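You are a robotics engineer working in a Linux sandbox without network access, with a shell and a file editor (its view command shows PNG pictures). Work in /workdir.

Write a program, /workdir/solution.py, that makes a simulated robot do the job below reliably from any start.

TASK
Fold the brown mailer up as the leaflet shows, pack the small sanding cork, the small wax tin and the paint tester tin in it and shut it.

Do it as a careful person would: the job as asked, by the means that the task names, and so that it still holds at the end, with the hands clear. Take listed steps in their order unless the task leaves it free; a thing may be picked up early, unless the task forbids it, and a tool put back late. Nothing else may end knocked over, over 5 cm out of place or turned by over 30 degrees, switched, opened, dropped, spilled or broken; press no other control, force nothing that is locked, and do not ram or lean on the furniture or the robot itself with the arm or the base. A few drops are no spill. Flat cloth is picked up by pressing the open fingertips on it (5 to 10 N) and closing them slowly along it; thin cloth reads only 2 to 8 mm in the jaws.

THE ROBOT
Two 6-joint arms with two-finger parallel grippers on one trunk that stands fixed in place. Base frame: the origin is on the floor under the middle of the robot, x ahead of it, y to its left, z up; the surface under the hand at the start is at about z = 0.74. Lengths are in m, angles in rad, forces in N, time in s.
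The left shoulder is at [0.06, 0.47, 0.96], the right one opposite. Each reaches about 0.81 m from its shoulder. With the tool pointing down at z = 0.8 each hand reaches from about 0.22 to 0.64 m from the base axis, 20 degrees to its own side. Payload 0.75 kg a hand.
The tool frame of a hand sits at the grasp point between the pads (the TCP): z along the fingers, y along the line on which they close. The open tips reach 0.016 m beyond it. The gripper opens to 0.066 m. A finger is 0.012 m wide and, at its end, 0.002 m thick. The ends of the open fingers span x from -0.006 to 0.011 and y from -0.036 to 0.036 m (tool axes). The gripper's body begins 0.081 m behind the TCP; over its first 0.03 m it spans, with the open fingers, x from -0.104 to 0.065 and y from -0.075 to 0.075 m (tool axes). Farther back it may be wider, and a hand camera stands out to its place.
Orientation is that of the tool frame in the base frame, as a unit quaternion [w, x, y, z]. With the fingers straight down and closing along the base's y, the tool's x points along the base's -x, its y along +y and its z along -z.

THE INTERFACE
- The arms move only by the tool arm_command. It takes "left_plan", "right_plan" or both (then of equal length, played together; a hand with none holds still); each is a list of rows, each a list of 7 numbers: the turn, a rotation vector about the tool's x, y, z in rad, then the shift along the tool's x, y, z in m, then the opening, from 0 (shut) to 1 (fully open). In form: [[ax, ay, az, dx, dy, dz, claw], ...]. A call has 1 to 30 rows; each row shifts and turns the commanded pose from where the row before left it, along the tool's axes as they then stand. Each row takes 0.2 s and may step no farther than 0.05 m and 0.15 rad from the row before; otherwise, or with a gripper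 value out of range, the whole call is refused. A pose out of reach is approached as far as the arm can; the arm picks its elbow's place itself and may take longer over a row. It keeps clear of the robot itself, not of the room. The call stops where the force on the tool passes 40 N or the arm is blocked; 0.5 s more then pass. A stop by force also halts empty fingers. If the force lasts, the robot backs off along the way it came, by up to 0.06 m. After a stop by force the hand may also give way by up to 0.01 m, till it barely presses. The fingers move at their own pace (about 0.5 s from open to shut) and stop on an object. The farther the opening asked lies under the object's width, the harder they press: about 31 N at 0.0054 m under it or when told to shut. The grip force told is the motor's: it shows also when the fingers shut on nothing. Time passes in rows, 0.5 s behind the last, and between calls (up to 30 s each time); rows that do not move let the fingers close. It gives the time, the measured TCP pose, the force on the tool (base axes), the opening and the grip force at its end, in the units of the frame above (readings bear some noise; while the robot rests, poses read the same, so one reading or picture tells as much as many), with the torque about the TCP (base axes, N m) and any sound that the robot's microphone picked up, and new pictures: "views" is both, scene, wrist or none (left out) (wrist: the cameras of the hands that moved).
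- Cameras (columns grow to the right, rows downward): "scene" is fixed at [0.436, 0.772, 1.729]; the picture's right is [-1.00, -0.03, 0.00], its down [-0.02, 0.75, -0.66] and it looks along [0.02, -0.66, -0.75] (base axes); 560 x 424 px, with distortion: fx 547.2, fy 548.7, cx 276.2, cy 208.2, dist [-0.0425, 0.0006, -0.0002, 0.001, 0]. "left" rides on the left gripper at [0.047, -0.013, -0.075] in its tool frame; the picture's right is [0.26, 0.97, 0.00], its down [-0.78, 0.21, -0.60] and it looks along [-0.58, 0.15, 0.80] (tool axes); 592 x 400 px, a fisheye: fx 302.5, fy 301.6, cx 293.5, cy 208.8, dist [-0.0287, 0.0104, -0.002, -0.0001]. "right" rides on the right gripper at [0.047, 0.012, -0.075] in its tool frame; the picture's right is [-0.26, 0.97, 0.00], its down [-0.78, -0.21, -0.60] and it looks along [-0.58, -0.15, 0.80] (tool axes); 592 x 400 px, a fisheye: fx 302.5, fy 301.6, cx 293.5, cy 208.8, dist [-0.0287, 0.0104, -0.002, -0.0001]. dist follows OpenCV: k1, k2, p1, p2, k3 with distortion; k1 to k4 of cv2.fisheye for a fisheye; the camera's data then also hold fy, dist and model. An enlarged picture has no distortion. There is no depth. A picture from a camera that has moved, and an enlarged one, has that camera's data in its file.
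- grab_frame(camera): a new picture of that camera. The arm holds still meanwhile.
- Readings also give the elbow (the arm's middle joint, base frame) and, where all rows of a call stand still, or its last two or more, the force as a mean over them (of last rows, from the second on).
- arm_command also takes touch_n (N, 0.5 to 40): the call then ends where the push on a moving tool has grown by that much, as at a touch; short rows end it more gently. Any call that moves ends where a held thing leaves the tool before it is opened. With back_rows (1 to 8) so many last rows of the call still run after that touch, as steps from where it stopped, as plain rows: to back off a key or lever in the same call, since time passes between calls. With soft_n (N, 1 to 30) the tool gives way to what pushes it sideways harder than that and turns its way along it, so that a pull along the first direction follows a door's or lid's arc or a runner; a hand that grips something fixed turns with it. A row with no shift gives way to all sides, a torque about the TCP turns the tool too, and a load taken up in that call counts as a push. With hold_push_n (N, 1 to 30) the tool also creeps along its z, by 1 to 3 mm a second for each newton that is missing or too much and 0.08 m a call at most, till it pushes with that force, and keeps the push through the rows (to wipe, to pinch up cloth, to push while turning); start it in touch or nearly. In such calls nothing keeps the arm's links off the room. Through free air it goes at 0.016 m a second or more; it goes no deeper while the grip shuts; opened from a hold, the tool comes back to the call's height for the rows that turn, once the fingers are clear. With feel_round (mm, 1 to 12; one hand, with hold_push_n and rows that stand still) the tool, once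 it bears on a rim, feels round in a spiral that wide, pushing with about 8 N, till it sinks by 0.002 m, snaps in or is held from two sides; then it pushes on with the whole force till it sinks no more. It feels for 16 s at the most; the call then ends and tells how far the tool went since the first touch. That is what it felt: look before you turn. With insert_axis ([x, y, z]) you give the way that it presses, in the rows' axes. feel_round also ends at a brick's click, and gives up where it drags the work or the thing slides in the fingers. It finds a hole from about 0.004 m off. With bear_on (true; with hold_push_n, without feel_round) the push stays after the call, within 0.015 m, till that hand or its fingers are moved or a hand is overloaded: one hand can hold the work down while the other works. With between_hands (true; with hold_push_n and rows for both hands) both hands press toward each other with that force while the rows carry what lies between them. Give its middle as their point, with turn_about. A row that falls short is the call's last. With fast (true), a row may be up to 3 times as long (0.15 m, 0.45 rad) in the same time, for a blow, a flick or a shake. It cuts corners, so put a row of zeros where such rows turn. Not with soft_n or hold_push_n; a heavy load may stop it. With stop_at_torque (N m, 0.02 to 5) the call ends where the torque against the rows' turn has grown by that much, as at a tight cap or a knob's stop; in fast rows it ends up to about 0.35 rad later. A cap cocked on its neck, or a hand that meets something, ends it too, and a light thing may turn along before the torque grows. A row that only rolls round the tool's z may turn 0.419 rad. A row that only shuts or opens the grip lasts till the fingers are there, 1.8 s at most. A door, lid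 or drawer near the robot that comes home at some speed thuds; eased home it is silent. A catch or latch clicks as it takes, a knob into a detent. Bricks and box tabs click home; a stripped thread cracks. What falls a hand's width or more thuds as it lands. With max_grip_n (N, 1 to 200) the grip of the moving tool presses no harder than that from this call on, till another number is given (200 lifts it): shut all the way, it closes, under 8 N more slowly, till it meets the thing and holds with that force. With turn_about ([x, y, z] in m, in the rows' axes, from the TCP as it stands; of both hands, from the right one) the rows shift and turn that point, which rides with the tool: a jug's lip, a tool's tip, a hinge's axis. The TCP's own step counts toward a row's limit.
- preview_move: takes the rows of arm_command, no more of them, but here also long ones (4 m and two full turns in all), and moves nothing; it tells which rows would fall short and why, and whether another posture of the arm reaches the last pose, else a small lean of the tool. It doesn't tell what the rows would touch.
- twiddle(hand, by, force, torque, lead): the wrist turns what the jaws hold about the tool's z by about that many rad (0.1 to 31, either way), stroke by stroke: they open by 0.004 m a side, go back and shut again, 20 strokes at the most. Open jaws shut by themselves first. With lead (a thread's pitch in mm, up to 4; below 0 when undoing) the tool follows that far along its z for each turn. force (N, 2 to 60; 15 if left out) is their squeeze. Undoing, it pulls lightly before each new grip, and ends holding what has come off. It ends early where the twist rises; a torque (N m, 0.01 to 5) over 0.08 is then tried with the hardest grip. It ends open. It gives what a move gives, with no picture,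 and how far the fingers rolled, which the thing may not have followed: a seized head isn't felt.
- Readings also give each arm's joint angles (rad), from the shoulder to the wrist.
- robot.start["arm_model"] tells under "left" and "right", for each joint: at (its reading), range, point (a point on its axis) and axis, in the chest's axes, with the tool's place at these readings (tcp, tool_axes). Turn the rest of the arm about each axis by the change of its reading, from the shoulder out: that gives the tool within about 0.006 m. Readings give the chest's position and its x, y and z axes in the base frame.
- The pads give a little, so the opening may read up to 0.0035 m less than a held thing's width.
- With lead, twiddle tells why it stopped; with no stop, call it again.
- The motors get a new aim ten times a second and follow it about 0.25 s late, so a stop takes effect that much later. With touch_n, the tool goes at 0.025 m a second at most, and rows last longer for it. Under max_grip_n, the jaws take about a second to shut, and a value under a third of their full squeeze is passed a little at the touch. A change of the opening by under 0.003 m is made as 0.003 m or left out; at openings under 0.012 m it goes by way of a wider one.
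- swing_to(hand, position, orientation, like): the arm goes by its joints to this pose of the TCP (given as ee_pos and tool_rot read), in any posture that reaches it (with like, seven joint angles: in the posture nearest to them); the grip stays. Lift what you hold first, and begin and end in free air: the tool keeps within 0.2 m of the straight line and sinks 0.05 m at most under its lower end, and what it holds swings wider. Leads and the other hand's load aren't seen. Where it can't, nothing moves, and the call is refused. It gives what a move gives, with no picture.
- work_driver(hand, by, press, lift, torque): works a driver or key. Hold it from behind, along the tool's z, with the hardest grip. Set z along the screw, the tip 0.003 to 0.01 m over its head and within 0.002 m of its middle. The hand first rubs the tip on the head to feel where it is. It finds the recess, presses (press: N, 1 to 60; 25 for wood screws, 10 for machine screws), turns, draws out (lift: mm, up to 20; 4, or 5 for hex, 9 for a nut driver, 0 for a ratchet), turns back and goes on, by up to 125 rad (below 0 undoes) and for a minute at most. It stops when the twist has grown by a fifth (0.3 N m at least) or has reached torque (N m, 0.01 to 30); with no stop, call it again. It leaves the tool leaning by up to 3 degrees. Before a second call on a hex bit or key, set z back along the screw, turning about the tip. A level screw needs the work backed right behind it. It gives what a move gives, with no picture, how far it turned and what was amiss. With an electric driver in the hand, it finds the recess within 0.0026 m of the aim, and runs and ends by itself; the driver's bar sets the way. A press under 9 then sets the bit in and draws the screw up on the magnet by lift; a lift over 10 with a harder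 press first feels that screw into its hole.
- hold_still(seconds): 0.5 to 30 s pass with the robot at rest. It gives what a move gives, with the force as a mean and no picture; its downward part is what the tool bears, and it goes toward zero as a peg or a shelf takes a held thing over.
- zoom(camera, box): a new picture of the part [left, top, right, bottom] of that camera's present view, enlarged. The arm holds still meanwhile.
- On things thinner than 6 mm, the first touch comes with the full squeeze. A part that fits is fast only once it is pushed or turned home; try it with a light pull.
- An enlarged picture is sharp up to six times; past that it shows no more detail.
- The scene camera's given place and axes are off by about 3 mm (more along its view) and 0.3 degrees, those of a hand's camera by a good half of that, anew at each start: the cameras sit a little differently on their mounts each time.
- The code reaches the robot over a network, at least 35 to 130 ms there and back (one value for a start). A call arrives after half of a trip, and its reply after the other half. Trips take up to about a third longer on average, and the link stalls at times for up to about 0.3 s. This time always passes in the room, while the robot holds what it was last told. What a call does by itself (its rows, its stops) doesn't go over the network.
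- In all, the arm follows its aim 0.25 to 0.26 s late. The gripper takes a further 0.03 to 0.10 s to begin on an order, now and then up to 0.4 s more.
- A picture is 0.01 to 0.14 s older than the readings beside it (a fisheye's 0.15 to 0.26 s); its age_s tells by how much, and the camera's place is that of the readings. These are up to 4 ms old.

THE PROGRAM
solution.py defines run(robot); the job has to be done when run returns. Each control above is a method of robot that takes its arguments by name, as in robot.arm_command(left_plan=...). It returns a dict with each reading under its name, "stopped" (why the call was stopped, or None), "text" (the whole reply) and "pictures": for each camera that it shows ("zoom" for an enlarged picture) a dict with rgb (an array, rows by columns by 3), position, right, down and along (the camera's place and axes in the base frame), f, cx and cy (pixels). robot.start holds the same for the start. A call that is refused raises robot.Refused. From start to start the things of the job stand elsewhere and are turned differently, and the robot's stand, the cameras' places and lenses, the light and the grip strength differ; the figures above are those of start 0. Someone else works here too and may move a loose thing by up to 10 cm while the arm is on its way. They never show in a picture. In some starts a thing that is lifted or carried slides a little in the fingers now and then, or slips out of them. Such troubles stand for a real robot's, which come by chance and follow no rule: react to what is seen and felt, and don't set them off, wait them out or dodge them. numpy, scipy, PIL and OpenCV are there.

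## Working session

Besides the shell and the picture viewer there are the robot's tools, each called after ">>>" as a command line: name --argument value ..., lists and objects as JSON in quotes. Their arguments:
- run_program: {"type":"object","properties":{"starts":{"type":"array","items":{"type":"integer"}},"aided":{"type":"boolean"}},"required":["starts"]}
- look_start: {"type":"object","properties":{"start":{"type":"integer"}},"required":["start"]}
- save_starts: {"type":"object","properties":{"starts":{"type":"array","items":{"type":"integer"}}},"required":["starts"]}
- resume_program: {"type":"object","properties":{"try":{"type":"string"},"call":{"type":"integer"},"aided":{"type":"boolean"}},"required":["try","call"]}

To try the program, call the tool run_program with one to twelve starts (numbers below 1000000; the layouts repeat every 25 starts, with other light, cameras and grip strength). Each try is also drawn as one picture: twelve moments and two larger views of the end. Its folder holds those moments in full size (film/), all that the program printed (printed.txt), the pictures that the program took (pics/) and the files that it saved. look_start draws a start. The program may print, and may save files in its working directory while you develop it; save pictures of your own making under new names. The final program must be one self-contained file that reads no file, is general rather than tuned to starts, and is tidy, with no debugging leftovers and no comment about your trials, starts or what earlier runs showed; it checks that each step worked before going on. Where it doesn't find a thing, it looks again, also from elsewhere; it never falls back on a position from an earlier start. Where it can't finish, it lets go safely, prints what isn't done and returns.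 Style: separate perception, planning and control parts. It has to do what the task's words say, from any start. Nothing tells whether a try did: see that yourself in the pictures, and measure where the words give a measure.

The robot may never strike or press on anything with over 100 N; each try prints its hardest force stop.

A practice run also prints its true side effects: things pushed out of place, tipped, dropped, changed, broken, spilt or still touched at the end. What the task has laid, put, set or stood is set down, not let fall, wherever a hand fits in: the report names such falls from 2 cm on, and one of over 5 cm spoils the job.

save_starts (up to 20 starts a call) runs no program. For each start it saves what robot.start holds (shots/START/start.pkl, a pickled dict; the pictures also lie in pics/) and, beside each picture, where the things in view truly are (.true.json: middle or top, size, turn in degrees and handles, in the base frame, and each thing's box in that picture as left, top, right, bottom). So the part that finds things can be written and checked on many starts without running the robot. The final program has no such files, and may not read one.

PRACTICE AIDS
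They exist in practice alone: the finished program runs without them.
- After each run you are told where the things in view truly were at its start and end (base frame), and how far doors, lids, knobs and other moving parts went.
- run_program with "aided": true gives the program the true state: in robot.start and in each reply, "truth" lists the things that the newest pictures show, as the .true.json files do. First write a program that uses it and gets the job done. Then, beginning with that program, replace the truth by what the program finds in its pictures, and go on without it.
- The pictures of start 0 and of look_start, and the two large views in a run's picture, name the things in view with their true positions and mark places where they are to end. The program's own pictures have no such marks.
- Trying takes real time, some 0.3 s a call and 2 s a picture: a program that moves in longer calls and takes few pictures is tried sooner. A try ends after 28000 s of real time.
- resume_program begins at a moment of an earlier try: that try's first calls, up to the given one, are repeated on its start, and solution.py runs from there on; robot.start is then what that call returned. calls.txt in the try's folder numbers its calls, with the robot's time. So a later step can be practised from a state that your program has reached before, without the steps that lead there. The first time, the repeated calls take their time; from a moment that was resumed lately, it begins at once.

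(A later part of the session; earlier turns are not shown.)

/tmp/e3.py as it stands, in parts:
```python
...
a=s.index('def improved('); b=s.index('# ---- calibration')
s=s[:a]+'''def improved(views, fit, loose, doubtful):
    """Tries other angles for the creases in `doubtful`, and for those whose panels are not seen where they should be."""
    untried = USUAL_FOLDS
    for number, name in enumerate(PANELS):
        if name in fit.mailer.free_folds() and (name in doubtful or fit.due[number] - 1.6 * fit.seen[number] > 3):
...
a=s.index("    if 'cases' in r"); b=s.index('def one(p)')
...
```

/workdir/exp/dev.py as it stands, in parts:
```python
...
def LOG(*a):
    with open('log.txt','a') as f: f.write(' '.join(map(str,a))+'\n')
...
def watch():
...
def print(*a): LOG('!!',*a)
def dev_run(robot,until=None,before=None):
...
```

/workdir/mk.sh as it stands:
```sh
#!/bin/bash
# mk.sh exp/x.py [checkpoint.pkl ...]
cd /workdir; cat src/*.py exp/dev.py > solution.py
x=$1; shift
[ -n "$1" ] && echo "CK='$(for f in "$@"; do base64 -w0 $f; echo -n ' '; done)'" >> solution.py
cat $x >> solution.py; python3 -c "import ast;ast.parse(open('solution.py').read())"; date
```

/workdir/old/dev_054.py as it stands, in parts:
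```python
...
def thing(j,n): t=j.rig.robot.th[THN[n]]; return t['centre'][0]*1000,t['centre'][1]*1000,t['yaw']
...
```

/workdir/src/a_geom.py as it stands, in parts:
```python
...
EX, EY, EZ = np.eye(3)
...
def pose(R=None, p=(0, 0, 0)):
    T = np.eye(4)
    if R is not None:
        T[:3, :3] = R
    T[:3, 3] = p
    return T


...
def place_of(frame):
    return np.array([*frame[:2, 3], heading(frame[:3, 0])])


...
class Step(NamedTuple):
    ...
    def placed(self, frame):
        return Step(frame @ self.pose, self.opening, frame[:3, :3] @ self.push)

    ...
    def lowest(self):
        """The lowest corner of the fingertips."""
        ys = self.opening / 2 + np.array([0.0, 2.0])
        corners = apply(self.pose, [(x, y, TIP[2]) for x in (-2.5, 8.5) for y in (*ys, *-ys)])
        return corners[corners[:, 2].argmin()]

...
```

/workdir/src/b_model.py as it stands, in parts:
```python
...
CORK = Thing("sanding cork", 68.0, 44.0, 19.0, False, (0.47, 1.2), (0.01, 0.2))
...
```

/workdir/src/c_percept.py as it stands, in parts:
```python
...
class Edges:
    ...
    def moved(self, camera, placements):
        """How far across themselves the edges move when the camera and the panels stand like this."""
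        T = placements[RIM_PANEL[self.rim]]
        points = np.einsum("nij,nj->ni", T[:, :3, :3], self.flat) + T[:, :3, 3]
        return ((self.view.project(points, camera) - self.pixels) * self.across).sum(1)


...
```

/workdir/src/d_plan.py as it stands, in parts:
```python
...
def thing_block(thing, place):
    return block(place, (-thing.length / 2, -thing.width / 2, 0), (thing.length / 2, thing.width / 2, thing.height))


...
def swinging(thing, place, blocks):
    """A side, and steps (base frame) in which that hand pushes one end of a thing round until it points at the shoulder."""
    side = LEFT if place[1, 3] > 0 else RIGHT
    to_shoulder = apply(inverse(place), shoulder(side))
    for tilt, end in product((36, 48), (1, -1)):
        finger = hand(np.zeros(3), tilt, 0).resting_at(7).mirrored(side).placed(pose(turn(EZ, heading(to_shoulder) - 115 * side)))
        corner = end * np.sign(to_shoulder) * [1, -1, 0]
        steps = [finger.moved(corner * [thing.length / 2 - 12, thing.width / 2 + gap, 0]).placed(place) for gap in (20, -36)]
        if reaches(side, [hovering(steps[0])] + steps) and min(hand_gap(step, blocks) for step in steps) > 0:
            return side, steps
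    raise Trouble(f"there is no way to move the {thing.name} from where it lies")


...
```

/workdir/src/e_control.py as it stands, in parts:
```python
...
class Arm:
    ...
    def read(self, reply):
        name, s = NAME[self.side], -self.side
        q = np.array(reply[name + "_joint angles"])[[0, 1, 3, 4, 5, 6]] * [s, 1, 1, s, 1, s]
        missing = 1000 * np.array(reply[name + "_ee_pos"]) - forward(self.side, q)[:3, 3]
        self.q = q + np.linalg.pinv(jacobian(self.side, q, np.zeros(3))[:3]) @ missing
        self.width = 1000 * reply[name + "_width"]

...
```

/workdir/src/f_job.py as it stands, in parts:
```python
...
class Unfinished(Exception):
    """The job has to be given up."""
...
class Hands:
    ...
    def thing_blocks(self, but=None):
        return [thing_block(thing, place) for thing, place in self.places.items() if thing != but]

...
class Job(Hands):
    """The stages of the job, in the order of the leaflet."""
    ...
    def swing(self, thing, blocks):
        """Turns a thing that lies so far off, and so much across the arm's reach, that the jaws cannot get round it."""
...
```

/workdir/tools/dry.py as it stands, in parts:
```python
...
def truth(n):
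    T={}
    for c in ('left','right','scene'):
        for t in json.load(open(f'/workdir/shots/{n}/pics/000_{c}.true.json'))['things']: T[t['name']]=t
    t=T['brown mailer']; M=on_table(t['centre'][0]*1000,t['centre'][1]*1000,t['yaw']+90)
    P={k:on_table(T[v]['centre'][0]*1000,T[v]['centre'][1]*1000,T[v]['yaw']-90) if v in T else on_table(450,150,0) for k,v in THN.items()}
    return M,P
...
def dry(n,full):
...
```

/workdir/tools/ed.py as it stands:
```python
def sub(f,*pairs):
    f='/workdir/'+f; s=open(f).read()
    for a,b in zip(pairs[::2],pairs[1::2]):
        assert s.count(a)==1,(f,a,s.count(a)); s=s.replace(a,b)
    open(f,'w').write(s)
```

```bash
cd /workdir && kill -- -$(cat /tmp/bash_jobs.1000/15ac8894098d/pid); wc -l /tmp/r1.txt /tmp/r2.txt; tail -n1 /tmp/r1.txt /tmp/r2.txt | cut -c1-100; cat /tmp/r1.txt /tmp/r2.txt | uniq | grep "FAIL\|CRASH\|While\|SWING" | sed 's/pics.*cpu//' | cut -c1-230
```

```text
   31 /tmp/r1.txt
   59 /tmp/r2.txt
   90 total
==> /tmp/r1.txt <==
seed 1030 [ 299 -331   27] [[523, -36, 119], [438, 264, 75], [604, 174, -146]] 5 t251 pics 54 cpu2 [

==> /tmp/r2.txt <==
seed 1099 [ 396 -261   83] [[589, -25, -133], [284, 311, -74], [388, 325, -172]] 24 t288 pics 58 cpu
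seed 1001 [ 408 -334   15] [[561, -79, 140], [414, 25, -154], [410, 330, -40]] 1 t297 3 [13, 13] pL0>[330 400] wL0>[330 500] SWINGsR36>[550 -93 175] sR15>[320  20] sL0>[410 450] drag2 drag2 bring_to/drag/_play:L q5
seed 1003 [ 284 -248  -25] [[590, 53, -139], [470, 118, 119], [315, 326, 76]] 3 t245 2 [13, 13] pL0>[330 400] wL0>[330 500] SWINGsL48>[ 578   67 -174] sL42>[410 450] drag2 set_aside/swing/_play:L limit
seed 1007 [401 -18  19] [[614, -130, -61], [479, 301, -148], [340, 274, 29]] 7 t264 2 [11, 13] wL0>[330 400] pL0>[330 500] SWINGsR36>[ 630 -121  -96] SWINGsR36>[ 648 -123 -131] sR30>[320  20] sL0>[410 450] drag2 set_aside/swing/_p
seed 1009 [ 246 -222  -17] [[615, -103, 92], [374, 1, 47], [553, 100, -86]] 9 t276 2 [13, 13] pL15>[330 400] wL0>[330 500] SWINGsR36>[ 633 -102   57] sR42>[320  95] sL0>[410 450] drag2 set_aside/carry/_play:R q5 views_from/travel/
seed 1023 [328 -14  89] [[636, -97, 143], [506, 69, -68], [612, 210, 27]] 23 t330 2 [13, 13] pL15>[330 400] wL15>[330 500] SWINGsR48>[646 -82 178] SWINGsR48>[ 646 -100 -147] sR42>[320  45] sL0>[410 450] drag2 drag2 set_aside/carry
seed 1050 [ 375 -233 -149] [[576, -62, -46], [576, 100, -33], [309, 309, 58]] 0 t375 4 [13, 13] pL0>[330 400] wL15>[330 500] SWINGsR36>[589 -49 -11] SWINGsR36>[585 -67  24] sR30>[320  20] sL0>[410 450] drag2 drag2 drag2 drag2 set_
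seed 1056 [ 497 -296  -61] [[626, -91, 100], [445, -129, 132], [445, 146, -144]] 6 t308 3 [12, 13] pL0>[330 400] SWINGsR48>[644 -88  65] SWINGsR48>[627 -81  30] sR30>[320  20] sL0>[330 500] wL42>[410 450] drag1 drag2 bring_to/drag
seed 1058 [ 243 -283   -5] [[608, -27, 135], [347, 146, 93], [502, 177, 62]] While trying to set the sanding cork aside: there is no way to move the sanding cork from where it lies.
While trying to set the sanding cork aside: there is no way to move the sanding cork from where it lies.
FAIL Unfinished('could not set the sanding cork aside')
seed 1063 [476  13  18] [[632, -130, 160], [280, 259, -17], [314, -68, 177]] 13 t269 2 [13, 13] wL0>[330 400] pL0>[330 500] SWINGsR36>[ 626 -147 -165] sR30>[320  20] sL0>[410 450] drag2 set_aside/carry/_play:L limit
seed 1067 [ 384 -208   53] [[615, 63, -125], [349, 20, 54], [445, 286, -77]] 17 t267 2 [12, 13] pL0>[330 400] SWINGsL48>[630  52 -90] sL48>[390 475] wL0>[450 400] drag2 drag2 set_aside/carry/_play:L limit
seed 1085 [ 477 -175    4] [[621, 128, 64], [328, -98, -178], [541, 339, 125]] 10 t240 2 [13, 13] pL0>[330 400] SWINGsL36>[637 120  99] sL48>[390 475] wL15>[450 400] drag2 bring_to/drag/_play:L limit drag/press/_play:L limit
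seed 1088 [ 395 -326  -64] [[577, -55, -90], [488, 294, 28], [557, 180, -25]] 13 t295 3 [13, 13] wL0>[330 400] pL0>[330 500] SWINGsR36>[ 559  -55 -125] sR30>[320  20] sL0>[410 450] drag1 drag2
```

```bash
cd /workdir && cat > exp/x2.py <<'EOF'
def run(robot):
    watch()
    def mr(self):
        for k in range(2):
            LOG('# swing',place_of(self.places[CORK]))
            try: self.swing(CORK,self.thing_blocks(CORK))
            except Trouble as t: LOG('!!',t)
            LOG('  ->',place_of(self.places[CORK]))
        raise Unfinished('go on (end of test)')
    Job.make_room=mr
    dev_run(robot)
EOF
cat > /tmp/lay5.py <<'EOF'
__name__='x'
exec(open('/workdir/tools/dry.py').read())
for n in (0,13,14,23,6,12,10,2):
    M,P=truth(n)
    try:
        side,(a,b)=swinging(CORK,P[CORK],[thing_block(t,p) for t,p in P.items() if t!=CORK]); print(n,place_of(P[CORK]).round(),side,np.degrees(np.arccos(-a.pose[2,2])).round(),a.lowest.round(),b.lowest.round())
    except Trouble as t: print(n,t)
EOF
python3 /tmp/lay5.py; ./mk.sh exp/x2.py
```

```text
0 there is no way to move the sanding cork from where it lies
13 [589. -52.  13.] -1 36.0 [556. -20. 747.] [569. -75. 747.]
14 [ 576. -106.   -2.] -1 36.0 [553. -67. 747.] [ 551. -123.  747.]
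23 [ 575.   98. -175.] 1 36.0 [555.  58. 747.] [550. 114. 747.]
6 [571. 206. -36.] 1 36.0 [575. 256. 747.] [542. 211. 747.]
12 [571. 224. -90.] 1 36.0 [610. 249. 747.] [554. 249. 747.]
10 [558. 206. 157.] 1 36.0 [519. 179. 747.] [541. 231. 747.]
2 [541. 229. -44.] 1 36.0 [552. 278. 747.] [513. 238. 747.]
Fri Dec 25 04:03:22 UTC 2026
```

```bash
cd /workdir && python3 - <<'EOF'
exec(open('/workdir/tools/ed.py').read())
sub('src/d_plan.py',"for tilt, end in product((36, 48), (1, -1)):","for stroke, tilt, end in product((36, 20), (36, 48), (1, -1)):",
'''        steps = [finger.moved(corner * [thing.length / 2 - 12, thing.width / 2 + gap, 0]).placed(place) for gap in (20, -36)]
''','''        touching = finger.moved(corner * [thing.length / 2 - 12, thing.width / 2, 0])
        steps = [touching.moved(gap * corner * EY).placed(place) for gap in (20, -stroke)]
''')
EOF
python3 /tmp/lay5.py | head -1; ./mk.sh exp/x2.py
```

```text
0 there is no way to move the sanding cork from where it lies
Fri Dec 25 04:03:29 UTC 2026
```

>>> run_program --starts '[425,438,439,437]' --aided true

```text
start 425: the program ran to its end; ended at 105 s after 58 calls; force stops 0; side effects: none; picture: runs/084_start425/film.png
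truly, at the start (base frame, m): brown mailer middle [0.345, -0.193, 0.741], turned -85.0 degrees; small sanding cork middle [0.631, 0.061, 0.749], turned 108.0 degrees; brown mailer inside top [0.349, -0.193, 0.743], turned -85.0 degrees; small wax tin middle [0.469, 0.051, 0.75], turned -54.0 degrees; paint tester tin middle [0.619, 0.216, 0.753], turned -112.0 degrees; brown mailer left inner wall middle [0.33, -0.013, 0.741], turned to 0.0 degrees (shut 90.0, open 0.0); brown mailer front wall middle [0.263, -0.201, 0.741], turned to -0.0 degrees (shut 90.0, open 0.0); brown mailer left outer wall middle [0.335, -0.076, 0.741], turned to -0.0 degrees (shut 90.0, open 0.0); brown mailer left front ear middle [0.255, -0.092, 0.741], turned to -0.0 degrees (shut 90.0, open 0.0); brown mailer left wall top middle [0.333, -0.044, 0.741], turned to 0.0 degrees (shut 90.0, open 0.0); brown mailer back wall middle [0.428, -0.186, 0.741], turned to -0.0 degrees (shut 90.0, open 0.0); brown mailer left back ear middle [0.417, -0.078, 0.741], turned to 0.0 degrees (shut 90.0, open 0.0); brown mailer right front ear middle [0.273, -0.309, 0.741], turned to -0.0 degrees (shut 90.0, open 0.0); brown mailer right outer wall middle [0.356, -0.311, 0.741], turned to -0.0 degrees (shut 90.0, open 0.0); brown mailer right back ear middle [0.436, -0.295, 0.741], turned to 0.0 degrees (shut 90.0, open 0.0); brown mailer right wall top middle [0.358, -0.343, 0.741], turned to 0.0 degrees (shut 90.0, open 0.0)
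truly, at the end (base frame, m): brown mailer middle [0.345, -0.193, 0.741], turned -85.0 degrees; small sanding cork middle [0.631, 0.061, 0.749], turned 108.0 degrees; brown mailer inside top [0.349, -0.193, 0.743], turned -85.0 degrees; small wax tin middle [0.469, 0.051, 0.75], turned -54.0 degrees; paint tester tin middle [0.619, 0.216, 0.753], turned -112.0 degrees; brown mailer right wall top middle [0.358, -0.343, 0.741], turned to 0.0 degrees (shut 90.0, open 0.0); brown mailer right outer wall middle [0.356, -0.311, 0.741], turned to -0.0 degrees (shut 90.0, open 0.0); brown mailer right inner wall middle [0.361, -0.374, 0.741], turned to 0.0 degrees (shut 90.0, open 0.0); brown mailer right back ear middle [0.436, -0.295, 0.741], turned to 0.0 degrees (shut 90.0, open 0.0); brown mailer right front ear middle [0.273, -0.309, 0.741], turned to -0.0 degrees (shut 90.0, open 0.0); brown mailer left lid wing middle [0.501, -0.081, 0.741], turned to 0.0 degrees (shut 90.0, open 0.0); brown mailer back wall middle [0.428, -0.186, 0.741], turned to -0.0 degrees (shut 90.0, open 0.0); brown mailer front wall middle [0.263, -0.201, 0.741], turned to -0.0 degrees (shut 90.0, open 0.0); brown mailer right lid wing middle [0.518, -0.277, 0.741], turned to 0.0 degrees (shut 90.0, open 0.0); brown mailer left inner wall middle [0.33, -0.013, 0.741], turned to 0.0 degrees (shut 90.0, open 0.0); brown mailer left back ear middle [0.417, -0.078, 0.741], turned to 0.0 degrees (shut 90.0, open 0.0)
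truly, parts that move: brown mailer left inner wall turns from 90 (shut) to 0 (open) degrees: 0 at the start, 0 to 0 on the way, 0 at the end; brown mailer front wall turns from 90 (shut) to 0 (open) degrees: -0 at the start, -0 to -0 on the way, -0 at the end; brown mailer left outer wall turns from 90 (shut) to 0 (open) degrees: -0 at the start, -0 to -0 on the way, -0 at the end; brown mailer left front ear turns from 90 (shut) to 0 (open) degrees: -0 at the start, -0 to -0 on the way, -0 at the end; brown mailer left wall top turns from 90 (shut) to 0 (open) degrees: 0 at the start, 0 to 0 on the way, 0 at the end; brown mailer back wall turns from 90 (shut) to 0 (open) degrees: -0 at the start, -0 to -0 on the way, -0 at the end; brown mailer left back ear turns from 90 (shut) to 0 (open) degrees: 0 at the start, 0 to 0 on the way, 0 at the end; brown mailer right front ear turns from 90 (shut) to 0 (open) degrees: -0 at the start, -0 to -0 on the way, -0 at the end

start 438: the program ran to its end; ended at 134 s after 75 calls; force stops 0; side effects: none; picture: runs/084_start438/film.png
truly, at the start (base frame, m): brown mailer middle [0.339, -0.198, 0.741], turned -111.0 degrees; small sanding cork middle [0.589, -0.053, 0.749], turned 103.0 degrees; brown mailer inside top [0.343, -0.2, 0.743], turned -111.0 degrees; small wax tin middle [0.517, 0.192, 0.75], turned 44.0 degrees; paint tester tin middle [0.311, 0.108, 0.753], turned 125.0 degrees; brown mailer back wall middle [0.417, -0.228, 0.741], turned to -0.0 degrees (shut 90.0, open 0.0); brown mailer left inner wall middle [0.404, -0.029, 0.741], turned to 0.0 degrees (shut 90.0, open 0.0); brown mailer right outer wall middle [0.297, -0.308, 0.741], turned to -0.0 degrees (shut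 90.0, open 0.0); brown mailer right back ear middle [0.376, -0.329, 0.741], turned to 0.0 degrees (shut 90.0, open 0.0); brown mailer left wall top middle [0.393, -0.058, 0.741], turned to 0.0 degrees (shut 90.0, open 0.0); brown mailer front wall middle [0.262, -0.168, 0.741], turned to 0.0 degrees (shut 90.0, open 0.0); brown mailer left front ear middle [0.302, -0.067, 0.741], turned to -0.0 degrees (shut 90.0, open 0.0); brown mailer right wall top middle [0.285, -0.338, 0.741], turned to 0.0 degrees (shut 90.0, open 0.0); brown mailer right front ear middle [0.224, -0.27, 0.741], turned to -0.0 degrees (shut 90.0, open 0.0); brown mailer left outer wall middle [0.381, -0.088, 0.741], turned to -0.0 degrees (shut 90.0, open 0.0); brown mailer right inner wall middle [0.274, -0.368, 0.741], turned to 0.0 degrees (shut 90.0, open 0.0)
truly, at the end (base frame, m): brown mailer middle [0.339, -0.198, 0.741], turned -111.0 degrees; small sanding cork middle [0.616, -0.122, 0.749], turned 120.0 degrees; brown mailer inside top [0.343, -0.2, 0.743], turned -111.0 degrees; small wax tin middle [0.517, 0.192, 0.75], turned 44.0 degrees; paint tester tin middle [0.311, 0.108, 0.753], turned 125.0 degrees; brown mailer back wall middle [0.417, -0.228, 0.741], turned to -0.0 degrees (shut 90.0, open 0.0); brown mailer left back ear middle [0.454, -0.126, 0.741], turned to 0.0 degrees (shut 90.0, open 0.0); brown mailer lid middle [0.493, -0.257, 0.741], turned to -0.0 degrees (shut 90.0, open 0.0); brown mailer left lid wing middle [0.529, -0.166, 0.741], turned to 0.0 degrees (shut 90.0, open 0.0); brown mailer left outer wall middle [0.381, -0.088, 0.741], turned to -0.0 degrees (shut 90.0, open 0.0); brown mailer tuck flap middle [0.565, -0.285, 0.741], turned to -0.0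 degrees (shut 90.0, open 0.0); brown mailer left wall top middle [0.393, -0.058, 0.741], turned to 0.0 degrees (shut 90.0, open 0.0); brown mailer right back ear middle [0.376, -0.329, 0.741], turned to 0.0 degrees (shut 90.0, open 0.0); brown mailer right lid wing middle [0.458, -0.349, 0.741], turned to 0.0 degrees (shut 90.0, open 0.0); brown mailer left inner wall middle [0.404, -0.029, 0.741], turned to 0.0 degrees (shut 90.0, open 0.0); brown mailer front wall middle [0.262, -0.168, 0.741], turned to 0.0 degrees (shut 90.0, open 0.0)
truly, parts that move: brown mailer back wall turns from 90 (shut) to 0 (open) degrees: -0 at the start, -0 to -0 on the way, -0 at the end; brown mailer left inner wall turns from 90 (shut) to 0 (open) degrees: 0 at the start, 0 to 0 on the way, 0 at the end; brown mailer right outer wall turns from 90 (shut) to 0 (open) degrees: -0 at the start, -0 to -0 on the way, -0 at the end; brown mailer right back ear turns from 90 (shut) to 0 (open) degrees: 0 at the start, 0 to 0 on the way, 0 at the end; brown mailer left wall top turns from 90 (shut) to 0 (open) degrees: 0 at the start, 0 to 0 on the way, 0 at the end; brown mailer front wall turns from 90 (shut) to 0 (open) degrees: 0 at the start, 0 to 0 on the way, 0 at the end; brown mailer left front ear turns from 90 (shut) to 0 (open) degrees: -0 at the start, -0 to -0 on the way, -0 at the end; brown mailer right wall top turns from 90 (shut) to 0 (open) degrees: 0 at the start, 0 to 0 on the way, 0 at the end

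start 439: the program ran to its end; ended at 137 s after 76 calls; force stops 0; side effects: none; picture: runs/084_start439/film.png
truly, at the start (base frame, m): brown mailer middle [0.382, -0.235, 0.741], turned -105.0 degrees; small sanding cork middle [0.576, -0.106, 0.749], turned 88.0 degrees; brown mailer inside top [0.386, -0.236, 0.743], turned -105.0 degrees; small wax tin middle [0.484, 0.21, 0.75], turned 5.0 degrees; paint tester tin middle [0.519, 0.034, 0.753], turned -17.0 degrees; brown mailer right outer wall middle [0.351, -0.348, 0.741], turned to -0.0 degrees (shut 90.0, open 0.0); brown mailer front wall middle [0.302, -0.213, 0.741], turned to 0.0 degrees (shut 90.0, open 0.0); brown mailer back wall middle [0.462, -0.257, 0.741], turned to -0.0 degrees (shut 90.0, open 0.0); brown mailer right front ear middle [0.275, -0.318, 0.741], turned to -0.0 degrees (shut 90.0, open 0.0); brown mailer right back ear middle [0.432, -0.361, 0.741], turned to 0.0 degrees (shut 90.0, open 0.0); brown mailer right wall top middle [0.342, -0.379, 0.741], turned to 0.0 degrees (shut 90.0, open 0.0); brown mailer right inner wall middle [0.334, -0.41, 0.741], turned to 0.0 degrees (shut 90.0, open 0.0); brown mailer left outer wall middle [0.413, -0.121, 0.741], turned to -0.0 degrees (shut 90.0, open 0.0); brown mailer left front ear middle [0.332, -0.108, 0.741], turned to -0.0 degrees (shut 90.0, open 0.0); brown mailer lid middle [0.541, -0.278, 0.741], turned to -0.0 degrees (shut 90.0, open 0.0); brown mailer left back ear middle [0.489, -0.152, 0.741], turned to 0.0 degrees (shut 90.0, open 0.0)
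truly, at the end (base frame, m): brown mailer middle [0.388, -0.252, 0.742], turned -117.0 degrees; small sanding cork middle [0.581, -0.185, 0.749], turned 107.0 degrees; brown mailer inside top [0.391, -0.254, 0.743], turned -117.0 degrees; small wax tin middle [0.484, 0.21, 0.75], turned 5.0 degrees; paint tester tin middle [0.519, 0.034, 0.753], turned -17.0 degrees; brown mailer back wall middle [0.462, -0.289, 0.742], turned to -0.0 degrees (shut 90.0, open 0.0); brown mailer left back ear middle [0.509, -0.191, 0.742], turned to 0.0 degrees (shut 90.0, open 0.0); brown mailer left outer wall middle [0.44, -0.147, 0.742], turned to 0.0 degrees (shut 90.0, open 0.0); brown mailer left wall top middle [0.455, -0.118, 0.742], turned to -0.0 degrees (shut 90.0, open 0.0); brown mailer front wall middle [0.314, -0.215, 0.742], turned to 0.0 degrees (shut 90.0, open 0.0); brown mailer lid middle [0.534, -0.326, 0.742], turned to 0.0 degrees (shut 90.0, open 0.0); brown mailer left front ear middle [0.363, -0.118, 0.742], turned to 0.0 degrees (shut 90.0, open 0.0); brown mailer left lid wing middle [0.579, -0.238, 0.742], turned to -0.0 degrees (shut 90.0, open 0.0); brown mailer left inner wall middle [0.469, -0.09, 0.742], turned to -0.0 degrees (shut 90.0, open 0.0); brown mailer right back ear middle [0.412, -0.386, 0.742], turned to 0.0 degrees (shut 90.0, open 0.0); brown mailer right outer wall middle [0.335, -0.357, 0.742], turned to 0.0 degrees (shut 90.0, open 0.0)
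truly, parts that move: brown mailer right outer wall turns from 90 (shut) to 0 (open) degrees: -0 at the start, -0 to -0 on the way, 0 at the end; brown mailer front wall turns from 90 (shut) to 0 (open) degrees: 0 at the start, 0 to 0 on the way, 0 at the end; brown mailer back wall turns from 90 (shut) to 0 (open) degrees: -0 at the start, -0 to -0 on the way, -0 at the end; brown mailer right front ear turns from 90 (shut) to 0 (open) degrees: -0 at the start, -0 to -0 on the way, -0 at the end; brown mailer right back ear turns from 90 (shut) to 0 (open) degrees: 0 at the start, 0 to 0 on the way, 0 at the end; brown mailer right wall top turns from 90 (shut) to 0 (open) degrees: 0 at the start, 0 to 0 on the way, 0 at the end; brown mailer right inner wall turns from 90 (shut) to 0 (open) degrees: 0 at the start, 0 to 0 on the way, 0 at the end; brown mailer left outer wall turns from 90 (shut) to 0 (open) degrees: -0 at the start, -0 to -0 on the way, 0 at the end

start 437: the program ran to its end; ended at 144 s after 73 calls; force stops 0; side effects: none; picture: runs/084_start437/film.png
truly, at the start (base frame, m): brown mailer middle [0.306, -0.081, 0.741], turned -89.0 degrees; small sanding cork middle [0.571, 0.224, 0.749], turned 0.0 degrees; brown mailer inside top [0.31, -0.081, 0.743], turned -89.0 degrees; small wax tin middle [0.425, 0.131, 0.75], turned -33.0 degrees; paint tester tin middle [0.31, 0.177, 0.753], turned 143.0 degrees; brown mailer left inner wall middle [0.302, 0.101, 0.741], turned to 0.0 degrees (shut 90.0, open 0.0); brown mailer left wall top middle [0.303, 0.069, 0.741], turned to 0.0 degrees (shut 90.0, open 0.0); brown mailer left back ear middle [0.385, 0.03, 0.741], turned to 0.0 degrees (shut 90.0, open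 0.0); brown mailer left outer wall middle [0.304, 0.037, 0.741], turned to -0.0 degrees (shut 90.0, open 0.0); brown mailer front wall middle [0.223, -0.082, 0.741], turned to 0.0 degrees (shut 90.0, open 0.0); brown mailer back wall middle [0.389, -0.079, 0.741], turned to -0.0 degrees (shut 90.0, open 0.0); brown mailer right outer wall middle [0.309, -0.198, 0.741], turned to -0.0 degrees (shut 90.0, open 0.0); brown mailer left lid wing middle [0.469, 0.021, 0.741], turned to 0.0 degrees (shut 90.0, open 0.0); brown mailer left front ear middle [0.222, 0.026, 0.741], turned to -0.0 degrees (shut 90.0, open 0.0); brown mailer right front ear middle [0.227, -0.191, 0.741], turned to -0.0 degrees (shut 90.0, open 0.0); brown mailer right back ear middle [0.39, -0.187, 0.741], turned to 0.0 degrees (shut 90.0, open 0.0)
truly, at the end (base frame, m): brown mailer middle [0.306, -0.081, 0.741], turned -89.0 degrees; small sanding cork middle [0.503, 0.205, 0.749], turned 31.0 degrees; brown mailer inside top [0.31, -0.081, 0.743], turned -89.0 degrees; small wax tin middle [0.425, 0.131, 0.75], turned -33.0 degrees; paint tester tin middle [0.31, 0.177, 0.753], turned 143.0 degrees; brown mailer right inner wall middle [0.31, -0.262, 0.741], turned to 0.0 degrees (shut 90.0, open 0.0); brown mailer right wall top middle [0.309, -0.23, 0.741], turned to 0.0 degrees (shut 90.0, open 0.0); brown mailer right outer wall middle [0.309, -0.198, 0.741], turned to -0.0 degrees (shut 90.0, open 0.0); brown mailer right back ear middle [0.39, -0.187, 0.741], turned to 0.0 degrees (shut 90.0, open 0.0); brown mailer left inner wall middle [0.302, 0.101, 0.741], turned to 0.0 degrees (shut 90.0, open 0.0); brown mailer right front ear middle [0.227, -0.191, 0.741], turned to -0.0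 degrees (shut 90.0, open 0.0); brown mailer right lid wing middle [0.473, -0.175, 0.741], turned to 0.0 degrees (shut 90.0, open 0.0); gilt ornament middle [0.505, 0.505, 0.746], turned 0.0 degrees; brown mailer left wall top middle [0.303, 0.069, 0.741], turned to 0.0 degrees (shut 90.0, open 0.0); brown mailer left back ear middle [0.385, 0.03, 0.741], turned to 0.0 degrees (shut 90.0, open 0.0); brown mailer left lid wing middle [0.469, 0.021, 0.741], turned to 0.0 degrees (shut 90.0, open 0.0)
truly, parts that move: brown mailer left inner wall turns from 90 (shut) to 0 (open) degrees: 0 at the start, 0 to 0 on the way, 0 at the end; brown mailer left wall top turns from 90 (shut) to 0 (open) degrees: 0 at the start, 0 to 0 on the way, 0 at the end; brown mailer left back ear turns from 90 (shut) to 0 (open) degrees: 0 at the start, 0 to 0 on the way, 0 at the end; brown mailer left outer wall turns from 90 (shut) to 0 (open) degrees: -0 at the start, -0 to -0 on the way, -0 at the end; brown mailer front wall turns from 90 (shut) to 0 (open) degrees: 0 at the start, 0 to 0 on the way, 0 at the end; brown mailer back wall turns from 90 (shut) to 0 (open) degrees: -0 at the start, -0 to -0 on the way, -0 at the end; brown mailer right outer wall turns from 90 (shut) to 0 (open) degrees: -0 at the start, -0 to -0 on the way, -0 at the end; brown mailer left lid wing turns from 90 (shut) to 0 (open) degrees: 0 at the start, 0 to 0 on the way, 0 at the end
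```

```bash
cd /workdir; for s in 425 438 439 437; do echo == $s; grep -A8 "# swing" runs/084_start$s/log.txt | grep -v "^  File\|^    raise\|Trace\|~~\|^^\|getattr" | cut -c1-150 | head -24; done
```

```text
== 425
# swing [626.   61.2  18. ]
!! there is no way to move the sanding cork from where it lies
  -> [626.   61.2  18. ]
# swing [626.   61.2  18. ]
!! there is no way to move the sanding cork from where it lies
  -> [626.   61.2  18. ]
== 438
# swing [585.2 -53.2  12. ]
    61 r [ 166 -201   10] m [-2 -5  5] f [ 1  0 -1] w0  
    seen sanding cork [599. -88. 749.] 111.0 0 in box 
  -> [595.6 -91.6  20. ]
# swing [595.6 -91.6  20. ]
    69 r [ 193 -167   10] m [-2 -5  4] f [ 1  0 -3] w0  
    seen sanding cork [ 616. -122.  749.] 120.0 0 in box 
  -> [ 611.6 -126.4   30. ]
== 439
# swing [ 571.2 -101.6   -2. ]
    62 r [ 131 -158   10] m [-3 -5  2] f [0 2 2] w0  box 382 -239 741 yaw -108 tilt 0
    seen sanding cork [ 576. -146.  749.] 96.0 0 in box 
  -> [ 570.4 -145.6    6. ]
# swing [ 570.4 -145.6    6. ]
    70 r [ 145 -113   10] m [-3 -5  4] f [ 3 -1 -3] w0  box 388 -252 742 yaw -117 tilt 0
    seen sanding cork [ 581. -185.  749.] 107.0 0 in box 
  -> [ 576.4 -182.8   16. ]
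== 437
# swing [563.6 225.2  90. ]
    59 l [253 322  10] m [4 2 5] f [ 0 -1 -2] w0  
    seen sanding cork [527. 225. 749.] 8.0 0 in box 
  -> [522.  226.4  98. ]
# swing [522.  226.4  98. ]
    seen sanding cork [503. 205. 749.] 31.0 0 in box 
  -> [497.2 205.6 122. ]
```

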